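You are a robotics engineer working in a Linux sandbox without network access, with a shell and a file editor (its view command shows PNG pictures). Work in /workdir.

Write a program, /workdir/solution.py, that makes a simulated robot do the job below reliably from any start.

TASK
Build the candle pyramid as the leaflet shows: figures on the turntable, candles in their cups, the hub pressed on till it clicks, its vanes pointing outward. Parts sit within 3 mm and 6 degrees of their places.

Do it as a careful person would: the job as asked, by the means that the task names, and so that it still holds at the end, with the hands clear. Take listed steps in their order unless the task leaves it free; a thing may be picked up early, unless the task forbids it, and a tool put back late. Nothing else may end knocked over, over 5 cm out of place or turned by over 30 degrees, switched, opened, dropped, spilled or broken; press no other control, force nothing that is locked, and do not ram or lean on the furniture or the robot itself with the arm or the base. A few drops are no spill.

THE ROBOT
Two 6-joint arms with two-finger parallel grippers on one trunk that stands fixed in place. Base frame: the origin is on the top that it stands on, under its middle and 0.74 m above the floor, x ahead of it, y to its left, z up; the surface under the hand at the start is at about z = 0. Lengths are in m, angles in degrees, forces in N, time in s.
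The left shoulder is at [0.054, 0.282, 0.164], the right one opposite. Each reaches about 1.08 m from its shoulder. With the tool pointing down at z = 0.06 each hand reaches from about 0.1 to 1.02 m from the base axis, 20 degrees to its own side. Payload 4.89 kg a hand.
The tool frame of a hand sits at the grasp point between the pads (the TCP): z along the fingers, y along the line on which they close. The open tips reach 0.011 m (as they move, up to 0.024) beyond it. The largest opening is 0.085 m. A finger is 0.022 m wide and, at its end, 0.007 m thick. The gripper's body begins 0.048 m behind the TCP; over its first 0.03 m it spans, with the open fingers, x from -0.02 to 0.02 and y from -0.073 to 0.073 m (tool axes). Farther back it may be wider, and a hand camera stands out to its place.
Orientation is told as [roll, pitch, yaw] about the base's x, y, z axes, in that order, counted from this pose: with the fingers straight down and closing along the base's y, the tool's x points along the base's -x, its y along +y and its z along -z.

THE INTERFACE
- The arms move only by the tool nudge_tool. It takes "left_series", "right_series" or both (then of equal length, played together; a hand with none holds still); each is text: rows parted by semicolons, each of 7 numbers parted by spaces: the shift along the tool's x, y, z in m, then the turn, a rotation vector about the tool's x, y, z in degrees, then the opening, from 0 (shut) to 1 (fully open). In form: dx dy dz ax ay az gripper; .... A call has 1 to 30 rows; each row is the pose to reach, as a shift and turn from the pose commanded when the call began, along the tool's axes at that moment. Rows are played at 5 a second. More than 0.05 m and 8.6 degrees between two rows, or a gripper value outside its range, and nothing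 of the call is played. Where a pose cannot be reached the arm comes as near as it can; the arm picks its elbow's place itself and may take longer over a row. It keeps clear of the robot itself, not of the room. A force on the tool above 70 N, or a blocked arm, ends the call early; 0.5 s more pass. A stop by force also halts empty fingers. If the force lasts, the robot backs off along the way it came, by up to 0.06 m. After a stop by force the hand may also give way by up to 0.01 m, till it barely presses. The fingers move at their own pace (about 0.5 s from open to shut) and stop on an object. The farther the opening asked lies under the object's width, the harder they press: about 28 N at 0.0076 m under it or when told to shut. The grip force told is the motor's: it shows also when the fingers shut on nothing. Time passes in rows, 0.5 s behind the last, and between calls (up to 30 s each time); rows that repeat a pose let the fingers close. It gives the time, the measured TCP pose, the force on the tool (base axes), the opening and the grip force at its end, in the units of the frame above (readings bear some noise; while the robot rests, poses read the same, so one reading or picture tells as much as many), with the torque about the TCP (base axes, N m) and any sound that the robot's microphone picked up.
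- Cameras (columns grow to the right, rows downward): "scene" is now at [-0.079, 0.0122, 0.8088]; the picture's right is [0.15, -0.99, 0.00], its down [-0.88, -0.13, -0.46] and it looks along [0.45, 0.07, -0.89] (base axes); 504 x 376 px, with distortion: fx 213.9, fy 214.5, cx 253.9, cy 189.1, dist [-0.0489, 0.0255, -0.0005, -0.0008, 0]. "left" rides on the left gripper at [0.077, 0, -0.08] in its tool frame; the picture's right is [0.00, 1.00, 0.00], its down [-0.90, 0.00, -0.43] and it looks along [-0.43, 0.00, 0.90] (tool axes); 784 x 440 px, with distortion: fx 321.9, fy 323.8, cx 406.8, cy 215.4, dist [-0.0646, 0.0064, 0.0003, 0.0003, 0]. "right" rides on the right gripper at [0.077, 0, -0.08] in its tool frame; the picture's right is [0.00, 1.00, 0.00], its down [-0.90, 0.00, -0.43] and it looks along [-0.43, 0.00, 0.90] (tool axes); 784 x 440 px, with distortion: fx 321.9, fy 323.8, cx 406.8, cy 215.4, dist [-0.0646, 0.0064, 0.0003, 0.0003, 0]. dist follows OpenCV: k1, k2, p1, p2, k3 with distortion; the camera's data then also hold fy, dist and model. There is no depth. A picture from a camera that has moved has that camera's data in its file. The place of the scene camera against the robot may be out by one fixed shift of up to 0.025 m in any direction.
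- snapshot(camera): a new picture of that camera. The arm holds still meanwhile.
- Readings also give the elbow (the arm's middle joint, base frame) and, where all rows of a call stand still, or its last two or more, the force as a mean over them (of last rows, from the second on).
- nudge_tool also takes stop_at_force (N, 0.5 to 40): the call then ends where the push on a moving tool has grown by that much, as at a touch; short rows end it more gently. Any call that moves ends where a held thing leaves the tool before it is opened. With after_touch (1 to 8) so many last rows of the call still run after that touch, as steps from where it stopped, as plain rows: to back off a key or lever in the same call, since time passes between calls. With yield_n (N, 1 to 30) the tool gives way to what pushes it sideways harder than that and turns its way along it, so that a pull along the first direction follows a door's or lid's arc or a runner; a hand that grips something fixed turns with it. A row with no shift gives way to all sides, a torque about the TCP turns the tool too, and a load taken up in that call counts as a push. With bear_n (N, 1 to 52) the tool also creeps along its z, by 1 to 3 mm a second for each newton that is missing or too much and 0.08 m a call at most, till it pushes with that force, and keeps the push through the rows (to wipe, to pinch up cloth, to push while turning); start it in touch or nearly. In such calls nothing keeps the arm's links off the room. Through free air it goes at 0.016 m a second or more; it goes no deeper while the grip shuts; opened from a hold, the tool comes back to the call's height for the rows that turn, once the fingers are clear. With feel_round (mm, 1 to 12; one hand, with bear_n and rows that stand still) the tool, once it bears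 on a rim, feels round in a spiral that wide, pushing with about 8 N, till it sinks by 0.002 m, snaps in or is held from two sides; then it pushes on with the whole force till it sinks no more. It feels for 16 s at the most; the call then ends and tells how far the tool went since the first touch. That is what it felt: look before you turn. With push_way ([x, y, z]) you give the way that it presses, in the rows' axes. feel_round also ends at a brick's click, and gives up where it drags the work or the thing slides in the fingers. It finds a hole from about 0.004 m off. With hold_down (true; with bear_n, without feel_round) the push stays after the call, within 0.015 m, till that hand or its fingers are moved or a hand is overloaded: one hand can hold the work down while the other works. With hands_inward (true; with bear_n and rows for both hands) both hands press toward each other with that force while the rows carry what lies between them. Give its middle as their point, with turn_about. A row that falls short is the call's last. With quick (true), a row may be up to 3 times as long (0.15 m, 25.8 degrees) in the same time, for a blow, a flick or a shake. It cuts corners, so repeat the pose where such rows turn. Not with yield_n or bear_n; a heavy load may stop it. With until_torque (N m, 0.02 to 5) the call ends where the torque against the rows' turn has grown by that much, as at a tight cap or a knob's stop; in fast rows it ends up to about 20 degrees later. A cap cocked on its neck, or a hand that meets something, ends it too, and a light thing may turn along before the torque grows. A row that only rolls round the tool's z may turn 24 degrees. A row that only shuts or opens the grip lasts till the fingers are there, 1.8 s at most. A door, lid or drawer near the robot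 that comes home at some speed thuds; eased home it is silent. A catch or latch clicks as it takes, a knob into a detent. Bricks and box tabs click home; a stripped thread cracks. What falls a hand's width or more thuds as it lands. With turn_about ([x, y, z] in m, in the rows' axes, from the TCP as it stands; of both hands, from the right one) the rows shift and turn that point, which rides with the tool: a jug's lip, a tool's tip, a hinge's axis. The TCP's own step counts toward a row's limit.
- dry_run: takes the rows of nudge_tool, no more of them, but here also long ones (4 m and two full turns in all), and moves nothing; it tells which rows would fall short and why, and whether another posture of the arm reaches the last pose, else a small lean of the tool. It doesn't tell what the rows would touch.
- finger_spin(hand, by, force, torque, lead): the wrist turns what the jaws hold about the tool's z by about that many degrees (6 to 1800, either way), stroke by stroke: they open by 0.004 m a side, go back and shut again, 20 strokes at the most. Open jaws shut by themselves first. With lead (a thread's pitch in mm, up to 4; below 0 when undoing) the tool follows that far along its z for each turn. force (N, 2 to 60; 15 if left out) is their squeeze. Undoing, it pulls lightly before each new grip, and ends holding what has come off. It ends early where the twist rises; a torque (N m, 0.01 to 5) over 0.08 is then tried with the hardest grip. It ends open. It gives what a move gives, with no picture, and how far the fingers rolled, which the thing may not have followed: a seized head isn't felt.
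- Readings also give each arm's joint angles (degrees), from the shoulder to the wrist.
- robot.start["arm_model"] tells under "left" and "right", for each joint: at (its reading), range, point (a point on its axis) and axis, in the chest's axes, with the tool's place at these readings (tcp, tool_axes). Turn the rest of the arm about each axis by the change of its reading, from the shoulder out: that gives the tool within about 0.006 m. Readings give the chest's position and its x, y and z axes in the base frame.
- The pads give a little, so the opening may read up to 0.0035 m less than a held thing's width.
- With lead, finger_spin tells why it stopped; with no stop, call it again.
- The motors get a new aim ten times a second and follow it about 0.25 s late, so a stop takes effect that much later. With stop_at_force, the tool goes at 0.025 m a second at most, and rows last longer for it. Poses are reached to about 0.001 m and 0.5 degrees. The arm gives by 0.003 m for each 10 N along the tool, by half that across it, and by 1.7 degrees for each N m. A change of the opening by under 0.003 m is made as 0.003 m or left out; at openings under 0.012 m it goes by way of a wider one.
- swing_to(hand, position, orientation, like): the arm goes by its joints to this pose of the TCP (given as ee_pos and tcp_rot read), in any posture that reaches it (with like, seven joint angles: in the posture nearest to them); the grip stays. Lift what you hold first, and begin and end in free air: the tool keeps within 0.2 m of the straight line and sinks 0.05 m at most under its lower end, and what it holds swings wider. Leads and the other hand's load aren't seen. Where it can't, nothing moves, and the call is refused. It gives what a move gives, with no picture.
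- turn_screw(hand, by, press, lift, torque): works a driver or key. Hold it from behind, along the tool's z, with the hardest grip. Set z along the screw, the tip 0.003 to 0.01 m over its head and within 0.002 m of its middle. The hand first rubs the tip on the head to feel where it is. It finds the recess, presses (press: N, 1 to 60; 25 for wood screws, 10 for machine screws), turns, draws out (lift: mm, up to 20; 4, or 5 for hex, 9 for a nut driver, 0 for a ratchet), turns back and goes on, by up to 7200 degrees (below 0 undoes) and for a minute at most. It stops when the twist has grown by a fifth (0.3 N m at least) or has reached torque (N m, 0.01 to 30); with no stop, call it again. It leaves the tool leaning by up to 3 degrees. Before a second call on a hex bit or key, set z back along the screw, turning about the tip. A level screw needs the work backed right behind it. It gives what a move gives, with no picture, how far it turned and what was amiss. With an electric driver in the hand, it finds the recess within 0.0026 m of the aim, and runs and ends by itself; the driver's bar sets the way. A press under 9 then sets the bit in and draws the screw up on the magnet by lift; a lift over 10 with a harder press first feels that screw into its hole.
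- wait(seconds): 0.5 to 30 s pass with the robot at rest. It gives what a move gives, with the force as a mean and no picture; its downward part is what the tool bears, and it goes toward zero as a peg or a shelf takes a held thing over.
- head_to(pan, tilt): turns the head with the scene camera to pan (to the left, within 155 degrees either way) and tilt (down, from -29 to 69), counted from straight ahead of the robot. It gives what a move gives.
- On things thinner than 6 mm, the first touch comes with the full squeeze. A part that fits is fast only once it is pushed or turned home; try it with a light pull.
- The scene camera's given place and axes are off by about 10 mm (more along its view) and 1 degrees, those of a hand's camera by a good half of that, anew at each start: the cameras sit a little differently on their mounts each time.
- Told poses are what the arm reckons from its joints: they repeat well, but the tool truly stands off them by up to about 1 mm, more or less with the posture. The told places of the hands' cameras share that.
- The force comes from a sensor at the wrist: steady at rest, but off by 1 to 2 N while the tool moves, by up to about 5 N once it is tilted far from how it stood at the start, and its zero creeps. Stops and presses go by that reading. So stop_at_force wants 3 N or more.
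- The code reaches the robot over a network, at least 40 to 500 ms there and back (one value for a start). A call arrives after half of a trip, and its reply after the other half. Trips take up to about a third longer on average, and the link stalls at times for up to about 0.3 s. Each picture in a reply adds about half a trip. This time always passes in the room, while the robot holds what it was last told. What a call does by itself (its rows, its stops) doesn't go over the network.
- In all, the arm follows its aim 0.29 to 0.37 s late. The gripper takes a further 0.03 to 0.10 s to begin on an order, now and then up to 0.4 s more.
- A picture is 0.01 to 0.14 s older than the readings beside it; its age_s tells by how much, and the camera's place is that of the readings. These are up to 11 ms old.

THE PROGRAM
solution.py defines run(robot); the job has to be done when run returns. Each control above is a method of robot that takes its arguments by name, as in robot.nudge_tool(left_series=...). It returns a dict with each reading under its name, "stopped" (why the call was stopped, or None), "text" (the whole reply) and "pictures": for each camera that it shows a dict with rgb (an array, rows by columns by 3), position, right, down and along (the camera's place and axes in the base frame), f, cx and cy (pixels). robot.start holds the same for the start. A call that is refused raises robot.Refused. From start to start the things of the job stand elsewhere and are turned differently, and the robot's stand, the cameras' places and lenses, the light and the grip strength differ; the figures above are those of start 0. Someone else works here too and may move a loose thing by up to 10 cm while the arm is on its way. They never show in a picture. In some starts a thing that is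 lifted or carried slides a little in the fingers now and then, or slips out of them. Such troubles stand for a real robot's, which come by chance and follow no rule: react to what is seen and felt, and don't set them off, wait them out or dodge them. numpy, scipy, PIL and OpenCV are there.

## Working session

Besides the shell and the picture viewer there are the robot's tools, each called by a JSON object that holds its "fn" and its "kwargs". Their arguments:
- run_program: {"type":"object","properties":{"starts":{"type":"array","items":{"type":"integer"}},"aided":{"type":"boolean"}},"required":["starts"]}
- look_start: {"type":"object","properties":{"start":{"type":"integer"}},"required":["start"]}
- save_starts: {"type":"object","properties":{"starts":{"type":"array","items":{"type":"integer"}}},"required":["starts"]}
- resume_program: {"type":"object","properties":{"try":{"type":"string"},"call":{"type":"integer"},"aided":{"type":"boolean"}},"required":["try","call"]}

Start 0 reads:
t: 0.0
left_ee_pos: [0.4942, 0.2655, 0.2563]
left_tcp_rot: [0.0, 0.0, 0.0]
left_contact_force: [0.0, 0.0, 0.0]
left_moment: [0.0, 0.0, 0.0]
left_grip_width: 0.0853
left_gripper_force: 0.1
left_joint angles: [2.7, -5.5, 0.0, 108.6, 103.1, 90.0, 2.7]
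left_elbow: [0.0188, 0.4151, 0.5869]
right_ee_pos: [0.5357, -0.1668, 0.3442]
right_tcp_rot: [0.0, 0.0, 0.0]
right_contact_force: [0.0, 0.0, 0.0]
right_moment: [0.0, 0.0, 0.0]
right_grip_width: 0.0853
right_gripper_force: 0.0
right_joint angles: [13.6, 4.0, 0.0, 86.2, 90.2, 90.0, 13.6]
right_elbow: [0.087, -0.4061, 0.588]
chest position: [0.0, 0.0, 0.164]
chest axes: [[1.0, 0.0, 0.0], [0.0, 1.0, 0.0], [0.0, 0.0, 1.0]]
head pan, tilt: [8.5, 62.7]
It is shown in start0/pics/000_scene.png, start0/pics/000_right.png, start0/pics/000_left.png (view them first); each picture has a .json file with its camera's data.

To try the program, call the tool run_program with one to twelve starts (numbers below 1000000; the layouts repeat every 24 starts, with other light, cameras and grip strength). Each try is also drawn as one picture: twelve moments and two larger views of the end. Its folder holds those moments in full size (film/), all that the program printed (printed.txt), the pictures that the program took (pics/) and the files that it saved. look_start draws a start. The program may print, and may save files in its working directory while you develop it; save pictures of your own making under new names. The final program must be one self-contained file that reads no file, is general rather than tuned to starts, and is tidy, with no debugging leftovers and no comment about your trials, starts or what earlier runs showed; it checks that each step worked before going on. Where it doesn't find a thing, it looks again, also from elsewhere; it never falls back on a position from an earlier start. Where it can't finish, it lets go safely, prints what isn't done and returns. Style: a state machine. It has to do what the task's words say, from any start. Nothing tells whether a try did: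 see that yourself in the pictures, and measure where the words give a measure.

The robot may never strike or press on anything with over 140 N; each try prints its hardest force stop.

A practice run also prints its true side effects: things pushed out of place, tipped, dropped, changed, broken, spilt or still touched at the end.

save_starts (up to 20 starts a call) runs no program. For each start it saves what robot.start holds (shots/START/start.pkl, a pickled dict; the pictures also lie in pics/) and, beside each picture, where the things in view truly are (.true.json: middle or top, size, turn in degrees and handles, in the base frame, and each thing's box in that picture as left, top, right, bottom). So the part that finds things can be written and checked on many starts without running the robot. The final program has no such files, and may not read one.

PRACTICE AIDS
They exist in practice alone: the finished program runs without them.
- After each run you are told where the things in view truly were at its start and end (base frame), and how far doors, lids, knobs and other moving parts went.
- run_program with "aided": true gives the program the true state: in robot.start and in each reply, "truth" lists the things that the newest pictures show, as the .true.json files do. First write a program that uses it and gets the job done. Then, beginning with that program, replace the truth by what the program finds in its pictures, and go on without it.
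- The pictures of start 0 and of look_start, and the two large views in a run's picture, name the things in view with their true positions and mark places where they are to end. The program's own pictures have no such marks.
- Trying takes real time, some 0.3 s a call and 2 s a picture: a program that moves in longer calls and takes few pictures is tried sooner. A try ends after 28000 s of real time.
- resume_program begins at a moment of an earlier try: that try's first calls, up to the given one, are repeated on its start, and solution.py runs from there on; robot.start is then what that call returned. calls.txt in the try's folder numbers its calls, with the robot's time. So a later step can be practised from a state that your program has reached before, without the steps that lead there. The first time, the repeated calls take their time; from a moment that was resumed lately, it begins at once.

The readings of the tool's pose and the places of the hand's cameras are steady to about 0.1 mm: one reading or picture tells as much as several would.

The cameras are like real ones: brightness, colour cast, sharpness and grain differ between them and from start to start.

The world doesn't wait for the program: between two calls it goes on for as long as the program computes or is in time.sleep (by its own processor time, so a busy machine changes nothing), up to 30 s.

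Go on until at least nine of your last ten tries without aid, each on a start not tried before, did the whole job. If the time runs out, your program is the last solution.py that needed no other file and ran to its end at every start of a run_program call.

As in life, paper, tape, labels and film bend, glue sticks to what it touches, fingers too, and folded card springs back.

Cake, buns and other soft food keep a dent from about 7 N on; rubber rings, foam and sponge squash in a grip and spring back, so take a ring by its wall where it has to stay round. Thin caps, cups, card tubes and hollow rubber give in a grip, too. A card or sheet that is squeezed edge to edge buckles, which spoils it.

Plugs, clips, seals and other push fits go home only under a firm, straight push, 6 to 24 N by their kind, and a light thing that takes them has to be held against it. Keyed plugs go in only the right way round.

```bash
cd /workdir && ls -laR . | head -60 && cat start0/pics/*.json && nproc && python3 -c "import cv2, scipy, numpy; print(cv2.__version__, scipy.__version__, numpy.__version__)"
```

```text
.:
total 16
drwxr-xr-x  4 agent agent 4096 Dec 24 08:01 .
drwxr-xr-x 22 root  root  4096 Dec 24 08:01 ..
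drwxr-xr-x  2 agent agent 4096 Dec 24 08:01 pics
drwxr-xr-x  3 agent agent 4096 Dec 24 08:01 start0

./pics:
total 8
drwxr-xr-x 2 agent agent 4096 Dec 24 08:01 .
drwxr-xr-x 4 agent agent 4096 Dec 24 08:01 ..

./start0:
total 12
drwxr-xr-x 3 agent agent 4096 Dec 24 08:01 .
drwxr-xr-x 4 agent agent 4096 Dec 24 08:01 ..
drwxr-xr-x 2 agent agent 4096 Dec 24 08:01 pics

./start0/pics:
total 1172
drwxr-xr-x 2 agent agent   4096 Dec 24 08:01 .
drwxr-xr-x 3 agent agent   4096 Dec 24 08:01 ..
-rw-r--r-- 1 agent agent    272 Jan  1  1970 000_left.json
-rw-r--r-- 1 agent agent 390946 Jan  1  1970 000_left.png
-rw-r--r-- 1 agent agent    274 Jan  1  1970 000_right.json
-rw-r--r-- 1 agent agent 483046 Jan  1  1970 000_right.png
-rw-r--r-- 1 agent agent    276 Jan  1  1970 000_scene.json
-rw-r--r-- 1 agent agent 300923 Jan  1  1970 000_scene.png
{"position": [0.4176, 0.2649, 0.336], "right": [-0.0014, 1.0, 0.0008], "down": [0.9023, 0.0009, 0.4311], "along": [0.4311, 0.0014, -0.9023], "f": 321.9, "cx": 406.8, "cy": 215.4, "fy": 323.8, "dist": [-0.0646, 0.0064, 0.0003, 0.0003, 0], "model": "radial", "age_s": 0.017}{"position": [0.4581, -0.1676, 0.4244], "right": [-0.0022, 1.0, 0.0014], "down": [0.9023, 0.0014, 0.4311], "along": [0.4311, 0.0023, -0.9023], "f": 321.9, "cx": 406.8, "cy": 215.4, "fy": 323.8, "dist": [-0.0646, 0.0064, 0.0003, 0.0003, 0], "model": "radial", "age_s": 0.016}{"position": [-0.079, 0.0122, 0.8088], "right": [0.1486, -0.9889, 0.0], "down": [-0.8787, -0.132, -0.4587], "along": [0.4536, 0.0681, -0.8886], "f": 213.9, "cx": 253.9, "cy": 189.1, "fy": 214.5, "dist": [-0.0489, 0.0255, -0.0005, -0.0008, 0], "model": "radial", "age_s": 0.03}2
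4.12.0 1.16.1 2.3.5
```

View /workdir/start0/pics/000_scene.png

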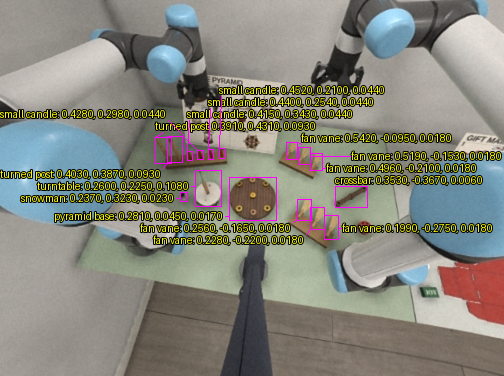

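View /workdir/start0/pics/000_right.png

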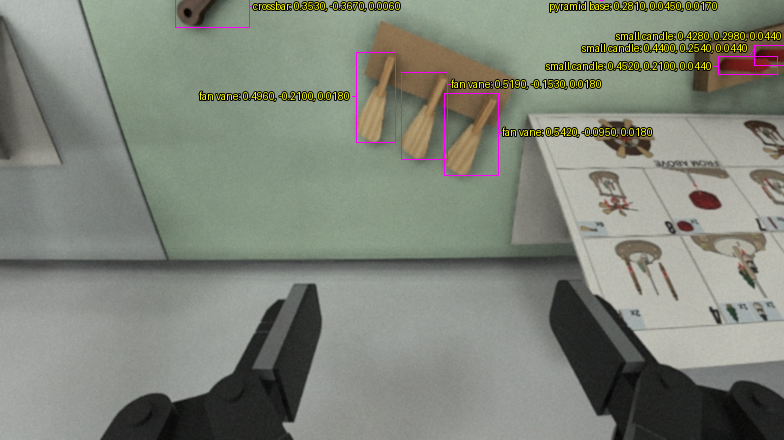

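View /workdir/start0/pics/000_left.png

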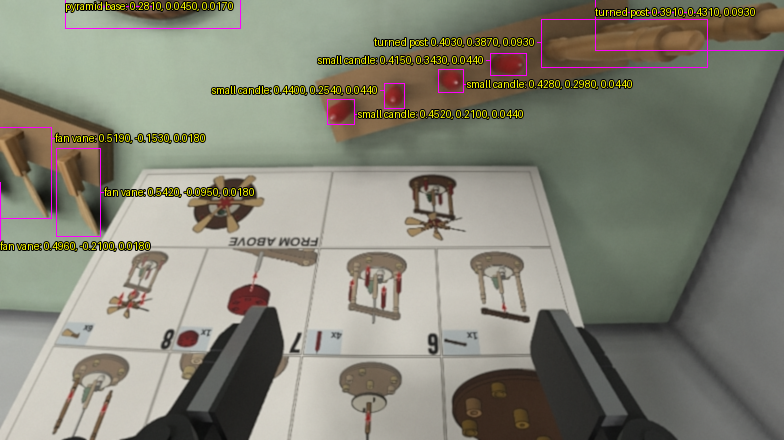

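{"fn": "save_starts", "kwargs": {"starts": [0,1,2,3,4,5,6,7,8,9,10,11]}}

```text
shots/0: start.pkl, pics/000_scene.true.json, pics/000_right.true.json, pics/000_left.true.json
shots/1: start.pkl, pics/000_scene.true.json, pics/000_right.true.json, pics/000_left.true.json
shots/2: start.pkl, pics/000_scene.true.json, pics/000_right.true.json, pics/000_left.true.json
shots/3: start.pkl, pics/000_scene.true.json, pics/000_right.true.json, pics/000_left.true.json
shots/4: start.pkl, pics/000_scene.true.json, pics/000_right.true.json, pics/000_left.true.json
shots/5: start.pkl, pics/000_scene.true.json, pics/000_right.true.json, pics/000_left.true.json
shots/6: start.pkl, pics/000_scene.true.json, pics/000_right.true.json, pics/000_left.true.json
shots/7: start.pkl, pics/000_scene.true.json, pics/000_right.true.json, pics/000_left.true.json
shots/8: start.pkl, pics/000_scene.true.json, pics/000_right.true.json, pics/000_left.true.json
shots/9: start.pkl, pics/000_scene.true.json, pics/000_right.true.json, pics/000_left.true.json
shots/10: start.pkl, pics/000_scene.true.json, pics/000_right.true.json, pics/000_left.true.json
shots/11: start.pkl, pics/000_scene.true.json, pics/000_right.true.json, pics/000_left.true.json
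```

{"fn": "save_starts", "kwargs": {"starts": [12,13,14,15,16,17,18,19,20,21,22,23]}}

```text
shots/12: start.pkl, pics/000_scene.true.json, pics/000_right.true.json, pics/000_left.true.json
shots/13: start.pkl, pics/000_scene.true.json, pics/000_right.true.json, pics/000_left.true.json
shots/14: start.pkl, pics/000_scene.true.json, pics/000_right.true.json, pics/000_left.true.json
shots/15: start.pkl, pics/000_scene.true.json, pics/000_right.true.json, pics/000_left.true.json
shots/16: start.pkl, pics/000_scene.true.json, pics/000_right.true.json, pics/000_left.true.json
shots/17: start.pkl, pics/000_scene.true.json, pics/000_right.true.json, pics/000_left.true.json
shots/18: start.pkl, pics/000_scene.true.json, pics/000_right.true.json, pics/000_left.true.json
shots/19: start.pkl, pics/000_scene.true.json, pics/000_right.true.json, pics/000_left.true.json
shots/20: start.pkl, pics/000_scene.true.json, pics/000_right.true.json, pics/000_left.true.json
shots/21: start.pkl, pics/000_scene.true.json, pics/000_right.true.json, pics/000_left.true.json
shots/22: start.pkl, pics/000_scene.true.json, pics/000_right.true.json, pics/000_left.true.json
shots/23: start.pkl, pics/000_scene.true.json, pics/000_right.true.json, pics/000_left.true.json
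```

```bash
cd /workdir && ls -R shots/0; cat shots/0/pics/000_scene.true.json; echo; python3 -c "
import pickle
d=pickle.load(open('shots/0/start.pkl','rb'))
for k,v in d.items():
    if k=='pictures':
        for c,p in v.items(): print(c,{a:(b if a!='rgb' else b.shape) for a,b in p.items()})
    else: print(k,':',v)
"
```

```text
shots/0:
pics
start.pkl

shots/0/pics:
000_left.json
000_left.png
000_left.true.json
000_right.json
000_right.png
000_right.true.json
000_scene.json
000_scene.png
000_scene.true.json
{"time_s": 0.0, "things": [{"name": "pyramid base", "centre": [0.281, 0.045, 0.017], "size": [0.192, 0.192, 0.034], "yaw": 9.0, "tilt": 0, "foot_top_z": [0.0, 0.034], "box": [229, 177, 276, 220]}, {"name": "turntable", "centre": [0.26, 0.225, 0.108], "size": [0.104, 0.104, 0.2], "yaw": -90.0, "tilt": 0, "foot_top_z": [0.008, 0.208], "box": [195, 170, 221, 206]}, {"name": "snowman", "centre": [0.237, 0.323, 0.023], "size": [0.025, 0.025, 0.045], "yaw": -175.0, "tilt": 0, "foot_top_z": [0.0, 0.045], "box": [180, 192, 187, 201]}, {"name": "turned post", "centre": [0.391, 0.431, 0.093], "size": [0.016, 0.016, 0.17], "yaw": -74.0, "tilt": 0, "foot_top_z": [0.008, 0.178], "box": [155, 137, 171, 163]}, {"name": "turned post", "centre": [0.403, 0.387, 0.093], "size": [0.016, 0.016, 0.17], "yaw": -74.0, "tilt": 0, "foot_top_z": [0.008, 0.178], "box": [167, 136, 182, 162]}, {"name": "small candle", "centre": [0.415, 0.343, 0.044], "size": [0.014, 0.014, 0.072], "yaw": -74.0, "tilt": 0, "foot_top_z": [0.008, 0.08], "box": [187, 151, 192, 160]}, {"name": "small candle", "centre": [0.428, 0.298, 0.044], "size": [0.014, 0.014, 0.072], "yaw": -74.0, "tilt": 0, "foot_top_z": [0.008, 0.08], "box": [197, 150, 203, 159]}, {"name": "small candle", "centre": [0.44, 0.254, 0.044], "size":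 [0.014, 0.014, 0.072], "yaw": -74.0, "tilt": 0, "foot_top_z": [0.008, 0.08], "box": [208, 149, 213, 159]}, {"name": "small candle", "centre": [0.452, 0.21, 0.044], "size": [0.014, 0.014, 0.072], "yaw": -74.0, "tilt": 0, "foot_top_z": [0.008, 0.08], "box": [219, 148, 224, 158]}, {"name": "crossbar", "centre": [0.353, -0.367, 0.006], "size": [0.169, 0.025, 0.012], "yaw": -53.0, "tilt": 0, "foot_top_z": [0.0, 0.012], "box": [335, 186, 367, 207]}, {"name": "fan vane", "centre": [0.256, -0.165, 0.018], "size": [0.106, 0.034, 0.029], "yaw": -28.0, "tilt": 16, "foot_top_z": [-0.011, 0.048], "box": [297, 199, 311, 220]}, {"name": "fan vane", "centre": [0.228, -0.22, 0.018], "size": [0.106, 0.034, 0.029], "yaw": -28.0, "tilt": 16, "foot_top_z": [-0.011, 0.047], "box": [310, 207, 324, 229]}, {"name": "fan vane", "centre": [0.199, -0.275, 0.018], "size": [0.106, 0.034, 0.029], "yaw": -28.0, "tilt": 15, "foot_top_z": [-0.011, 0.047], "box": [324, 215, 338, 239]}, {"name": "fan vane", "centre": [0.542, -0.095, 0.018], "size": [0.106, 0.034, 0.029], "yaw": -22.0, "tilt": 17, "foot_top_z": [-0.012, 0.048], "box": [286, 142, 297, 159]}, {"name": "fan vane", "centre": [0.519, -0.153, 0.018], "size": [0.106, 0.034, 0.029], "yaw": -22.0, "tilt": 16, "foot_top_z": [-0.012, 0.048], "box": [298, 147, 310, 164]}, {"name": "fan vane", "centre": [0.496, -0.21, 0.018], "size": [0.106, 0.034, 0.029], "yaw": -21.0, "tilt": 17, "foot_top_z": [-0.012, 0.048], "box": [310, 153, 322, 170]}]}
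stopped : None
text : t: 0.0
left_ee_pos: [0.4942, 0.2655, 0.2563]
left_tcp_rot: [0.0, 0.0, 0.0]
left_contact_force: [0.0, 0.0, 0.0]
left_moment: [0.0, 0.0, 0.0]
left_grip_width: 0.0853
left_gripper_force: 0.1
left_joint angles: [2.7, -5.5, 0.0, 108.6, 103.1, 90.0, 2.7]
left_elbow: [0.0188, 0.4151, 0.5869]
right_ee_pos: [0.5357, -0.1668, 0.3442]
right_tcp_rot: [0.0, 0.0, 0.0]
right_contact_force: [0.0, 0.0, 0.0]
right_moment: [0.0, 0.0, 0.0]
right_grip_width: 0.0853
right_gripper_force: 0.0
right_joint angles: [13.6, 4.0, 0.0, 86.2, 90.2, 90.0, 13.6]
right_elbow: [0.087, -0.4061, 0.588]
chest position: [0.0, 0.0, 0.164]
chest axes: [[1.0, 0.0, 0.0], [0.0, 1.0, 0.0], [0.0, 0.0, 1.0]]
head pan, tilt: [8.5, 62.7]
t : 0.0
left_ee_pos : [0.4942, 0.2655, 0.2563]
left_tcp_rot : [0.0, 0.0, 0.0]
left_contact_force : [0.0, 0.0, 0.0]
left_moment : [0.0, 0.0, 0.0]
left_grip_width : 0.0853
left_gripper_force : 0.1
left_joint angles : [2.7, -5.5, 0.0, 108.6, 103.1, 90.0, 2.7]
left_elbow : [0.0188, 0.4151, 0.5869]
right_ee_pos : [0.5357, -0.1668, 0.3442]
right_tcp_rot : [0.0, 0.0, 0.0]
right_contact_force : [0.0, 0.0, 0.0]
right_moment : [0.0, 0.0, 0.0]
right_grip_width : 0.0853
right_gripper_force : 0.0
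right_joint angles : [13.6, 4.0, 0.0, 86.2, 90.2, 90.0, 13.6]
right_elbow : [0.087, -0.4061, 0.588]
chest position : [0.0, 0.0, 0.164]
chest axes : [[1.0, 0.0, 0.0], [0.0, 1.0, 0.0], [0.0, 0.0, 1.0]]
head pan, tilt : [8.5, 62.7]
scene {'position': array([-0.079 ,  0.0122,  0.8088]), 'right': array([ 0.1486, -0.9889,  0.    ]), 'down': array([-0.8787, -0.132 , -0.4587]), 'along': array([ 0.4536,  0.0681, -0.8886]), 'f': 213.9, 'cx': 253.9, 'cy': 189.1, 'fy': 214.5, 'dist': array([-0.0489,  0.0255, -0.0005, -0.0008,  0.    ]), 'model': 'radial', 'age_s': 0.03, 'rgb': (376, 504, 3)}
right {'position': array([ 0.4581, -0.1676,  0.4244]), 'right': array([-0.0022,  1.    ,  0.0014]), 'down': array([0.9023, 0.0014, 0.4311]), 'along': array([ 0.4311,  0.0023, -0.9023]), 'f': 321.9, 'cx': 406.8, 'cy': 215.4, 'fy': 323.8, 'dist': array([-0.0646,  0.0064,  0.0003,  0.0003,  0.    ]), 'model': 'radial', 'age_s': 0.016, 'rgb': (440, 784, 3)}
left {'position': array([0.4176, 0.2649, 0.336 ]), 'right': array([-1.4e-03,  1.0e+00,  8.0e-04]), 'down': array([9.023e-01, 9.000e-04, 4.311e-01]), 'along': array([ 0.4311,  0.0014, -0.9023]), 'f': 321.9, 'cx': 406.8, 'cy': 215.4, 'fy': 323.8, 'dist': array([-0.0646,  0.0064,  0.0003,  0.0003,  0.    ]), 'model': 'radial', 'age_s': 0.017, 'rgb': (440, 784, 3)}
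arm_model : {'left': {'at': [2.69, -5.5, 0.0, 108.6, 103.11, 90.0, 2.69], 'range': [[-170.0, 170.0], [-95.0, 112.0], [0.0, 0.0], [2.0, 164.0], [-66.0, 273.0], [-170.0, 170.0], [-175.0, 175.0]], 'point': [[0.06, 0.42, 0.0], [0.0535, 0.2822, 0.0], [0.0535, 0.2822, 0.0], [0.019, 0.4149, 0.4231], [0.4003, 0.397, 0.3342], [0.3944, 0.2702, 0.3342], [0.4943, 0.2655, 0.2343]], 'axis': [[0.0, 0.0, -1.0], [0.0469, 0.9989, 0.0], [0.0, 0.0, 0.0], [0.0469, 0.9989, 0.0], [-0.0469, -0.9989, 0.0], [0.9989, -0.0469, 0.0002], [-0.0002, 0.0, 1.0]], 'slides': [False, False, False, False, False, False, False], 'tcp': [0.4943, 0.2655, 0.0922], 'tool_axes': [[-1.0, 0.0, -0.0002], [0.0, 1.0, 0.0], [0.0002, 0.0, -1.0]]}, 'right': {'at': [13.63, 4.03, 0.0, 86.2, 90.24, 89.98, 13.58], 'range': [[-170.0, 170.0], [-95.0, 112.0], [0.0, 0.0], [2.0, 164.0], [-66.0, 273.0], [-170.0, 170.0], [-175.0, 175.0]], 'point': [[0.06, -0.42, 0.0], [0.0275, -0.2859, 0.0], [0.0275, -0.2859, 0.0], [0.0874, -0.4062, 0.424], [0.4684, -0.3138, 0.4224], [0.4384, -0.1904, 0.4224], [0.5356, -0.1668, 0.3224]], 'axis': [[0.0, 0.0, 1.0], [-0.2356, 0.9718, 0.0], [0.0, 0.0, 0.0], [-0.2356, 0.9718, 0.0], [0.2356, -0.9718, 0.0], [-0.9718, -0.2356, -0.0001], [0.0, 0.0003, -1.0]], 'slides': [False, False, False, False, False, False, False], 'tcp': [0.5356, -0.1667, 0.1803], 'tool_axes': [[-1.0, -0.0008, 0.0], [-0.0008, 1.0, 0.0003], [0.0, 0.0003, -1.0]]}}
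```

```bash
cd /workdir && mkdir -p v && python3 -c "
import json,glob
for s in range(24):
    th={}
    for c in ['scene','left','right']:
        for t in json.load(open(f'shots/{s}/pics/000_{c}.true.json'))['things']:
            th[(t['name'],tuple(t['centre']))]=t
    print('start',s)
    for k,t in sorted(th.items()):
        print('   ',t['name'],t['centre'],t['size'],t['yaw'],t['tilt'],t['foot_top_z'],{a:b for a,b in t.items() if a not in('name','centre','size','yaw','tilt','foot_top_z','box')} or '')
    if s>=3: break
"
python3 -c "
from PIL import Image
for g in range(4):
    im=Image.new('RGB',(504*3,376*2))
    for i in range(6):
        im.paste(Image.open(f'/workdir/shots/{g*6+i}/pics/000_scene.png'),((i%3)*504,(i//3)*376))
    im.save(f'/workdir/v/scenes{g}.png')
"
```

```text
start 0
    crossbar [0.353, -0.367, 0.006] [0.169, 0.025, 0.012] -53.0 0 [0.0, 0.012] 
    fan vane [0.199, -0.275, 0.018] [0.106, 0.034, 0.029] -28.0 15 [-0.011, 0.047] 
    fan vane [0.228, -0.22, 0.018] [0.106, 0.034, 0.029] -28.0 16 [-0.011, 0.047] 
    fan vane [0.256, -0.165, 0.018] [0.106, 0.034, 0.029] -28.0 16 [-0.011, 0.048] 
    fan vane [0.496, -0.21, 0.018] [0.106, 0.034, 0.029] -21.0 17 [-0.012, 0.048] 
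    fan vane [0.519, -0.153, 0.018] [0.106, 0.034, 0.029] -22.0 16 [-0.012, 0.048] 
    fan vane [0.542, -0.095, 0.018] [0.106, 0.034, 0.029] -22.0 17 [-0.012, 0.048] 
    pyramid base [0.281, 0.045, 0.017] [0.192, 0.192, 0.034] 9.0 0 [0.0, 0.034] 
    small candle [0.415, 0.343, 0.044] [0.014, 0.014, 0.072] -74.0 0 [0.008, 0.08] 
    small candle [0.428, 0.298, 0.044] [0.014, 0.014, 0.072] -74.0 0 [0.008, 0.08] 
    small candle [0.44, 0.254, 0.044] [0.014, 0.014, 0.072] -74.0 0 [0.008, 0.08] 
    small candle [0.452, 0.21, 0.044] [0.014, 0.014, 0.072] -74.0 0 [0.008, 0.08] 
    snowman [0.237, 0.323, 0.023] [0.025, 0.025, 0.045] -175.0 0 [0.0, 0.045] 
    turned post [0.391, 0.431, 0.093] [0.016, 0.016, 0.17] -74.0 0 [0.008, 0.178] 
    turned post [0.403, 0.387, 0.093] [0.016, 0.016, 0.17] -74.0 0 [0.008, 0.178] 
    turntable [0.26, 0.225, 0.108] [0.104, 0.104, 0.2] -90.0 0 [0.008, 0.208] 
start 1
    crossbar [0.427, -0.472, 0.006] [0.169, 0.025, 0.012] -169.0 0 [0.0, 0.012] 
    fan vane [0.247, -0.385, 0.018] [0.106, 0.034, 0.029] -15.0 15 [-0.011, 0.047] 
    fan vane [0.263, -0.325, 0.018] [0.106, 0.034, 0.029] -15.0 16 [-0.011, 0.047] 
    fan vane [0.278, -0.265, 0.018] [0.106, 0.034, 0.029] -15.0 16 [-0.011, 0.048] 
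    fan vane [0.443, -0.227, 0.018] [0.106, 0.034, 0.029] 2.0 17 [-0.012, 0.048] 
    fan vane [0.446, -0.289, 0.018] [0.106, 0.034, 0.029] 2.0 16 [-0.012, 0.048] 
    pyramid base [0.332, -0.075, 0.017] [0.192, 0.192, 0.034] 88.0 0 [0.0, 0.034] 
    small candle [0.409, 0.223, 0.044] [0.014, 0.014, 0.072] -88.0 0 [0.008, 0.08] 
    small candle [0.411, 0.177, 0.044] [0.014, 0.014, 0.072] -88.0 0 [0.008, 0.08] 
    small candle [0.412, 0.131, 0.044] [0.014, 0.014, 0.072] -88.0 0 [0.008, 0.08] 
    small candle [0.414, 0.085, 0.044] [0.014, 0.014, 0.072] -88.0 0 [0.008, 0.08] 
    snowman [0.371, 0.422, 0.023] [0.025, 0.025, 0.045] -89.0 0 [0.0, 0.045] 
    turned fir [0.488, 0.359, 0.028] [0.029, 0.029, 0.056] -98.0 0 [0.0, 0.056] 
    turned post [0.405, 0.315, 0.093] [0.016, 0.016, 0.17] -88.0 0 [0.008, 0.178] 
    turned post [0.407, 0.269, 0.093] [0.016, 0.016, 0.17] -88.0 0 [0.008, 0.178] 
    turntable [0.209, 0.253, 0.1] [0.104, 0.104, 0.2] -124.0 0 [0.0, 0.2] 
start 2
    crossbar [0.436, -0.387, 0.006] [0.169, 0.025, 0.012] 38.0 0 [0.0, 0.012] 
    fan vane [0.182, -0.079, 0.018] [0.106, 0.034, 0.029] 7.0 16 [-0.011, 0.048] 
    fan vane [0.19, -0.141, 0.018] [0.106, 0.034, 0.029] 7.0 16 [-0.011, 0.047] 
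    fan vane [0.198, -0.202, 0.018] [0.106, 0.034, 0.029] 7.0 15 [-0.011, 0.047] 
    fan vane [0.461, -0.206, 0.018] [0.106, 0.034, 0.029] -1.0 16 [-0.012, 0.048] 
    fan vane [0.462, -0.144, 0.018] [0.106, 0.034, 0.029] -1.0 17 [-0.012, 0.048] 
    pyramid base [0.372, 0.018, 0.017] [0.192, 0.192, 0.034] -90.0 0 [0.0, 0.034] 
    small candle [0.385, 0.362, 0.044] [0.014, 0.014, 0.072] -86.0 0 [0.008, 0.08] 
    small candle [0.389, 0.316, 0.044] [0.014, 0.014, 0.072] -86.0 0 [0.008, 0.08] 
    small candle [0.392, 0.27, 0.044] [0.014, 0.014, 0.072] -86.0 0 [0.008, 0.08] 
    small candle [0.395, 0.224, 0.044] [0.014, 0.014, 0.072] -86.0 0 [0.008, 0.08] 
    snowman [0.234, 0.344, 0.023] [0.025, 0.025, 0.045] 82.0 0 [0.0, 0.045] 
    turned fir [0.579, 0.401, 0.028] [0.029, 0.029, 0.056] 117.0 0 [0.0, 0.056] 
    turned post [0.379, 0.454, 0.093] [0.016, 0.016, 0.17] -86.0 0 [0.008, 0.178] 
    turned post [0.382, 0.408, 0.093] [0.016, 0.016, 0.17] -86.0 0 [0.008, 0.178] 
    turntable [0.053, 0.127, 0.093] [0.104, 0.104, 0.2] -106.0 23 [-0.023, 0.208] 
start 3
    crossbar [0.35, -0.572, 0.006] [0.169, 0.025, 0.012] 155.0 0 [0.0, 0.012] 
    fan vane [0.237, -0.368, 0.018] [0.106, 0.034, 0.029] -20.0 15 [-0.011, 0.047] 
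    fan vane [0.258, -0.31, 0.018] [0.106, 0.034, 0.029] -20.0 16 [-0.011, 0.047] 
    fan vane [0.279, -0.251, 0.018] [0.106, 0.034, 0.029] -20.0 16 [-0.011, 0.048] 
    fan vane [0.526, -0.22, 0.018] [0.106, 0.034, 0.029] 7.0 17 [-0.012, 0.048] 
    fan vane [0.534, -0.281, 0.018] [0.106, 0.034, 0.029] 7.0 16 [-0.012, 0.048] 
    pyramid base [0.283, -0.073, 0.017] [0.192, 0.192, 0.034] -85.0 0 [0.0, 0.034] 
    small candle [0.396, 0.217, 0.044] [0.014, 0.014, 0.072] -79.0 0 [0.008, 0.08] 
    small candle [0.405, 0.172, 0.044] [0.014, 0.014, 0.072] -79.0 0 [0.008, 0.08] 
    small candle [0.414, 0.127, 0.044] [0.014, 0.014, 0.072] -79.0 0 [0.008, 0.08] 
    small candle [0.423, 0.082, 0.044] [0.014, 0.014, 0.072] -79.0 0 [0.008, 0.08] 
    snowman [0.358, 0.402, 0.023] [0.025, 0.025, 0.045] -41.0 0 [0.0, 0.045] 
    turned fir [0.258, 0.262, 0.028] [0.029, 0.029, 0.056] -136.0 0 [0.0, 0.056] 
    turned post [0.378, 0.307, 0.093] [0.016, 0.016, 0.17] -79.0 0 [0.008, 0.178] 
    turned post [0.387, 0.262, 0.093] [0.016, 0.016, 0.17] -79.0 0 [0.008, 0.178] 
    turntable [0.17, 0.122, 0.108] [0.104, 0.104, 0.2] -94.0 0 [0.008, 0.208] 
```

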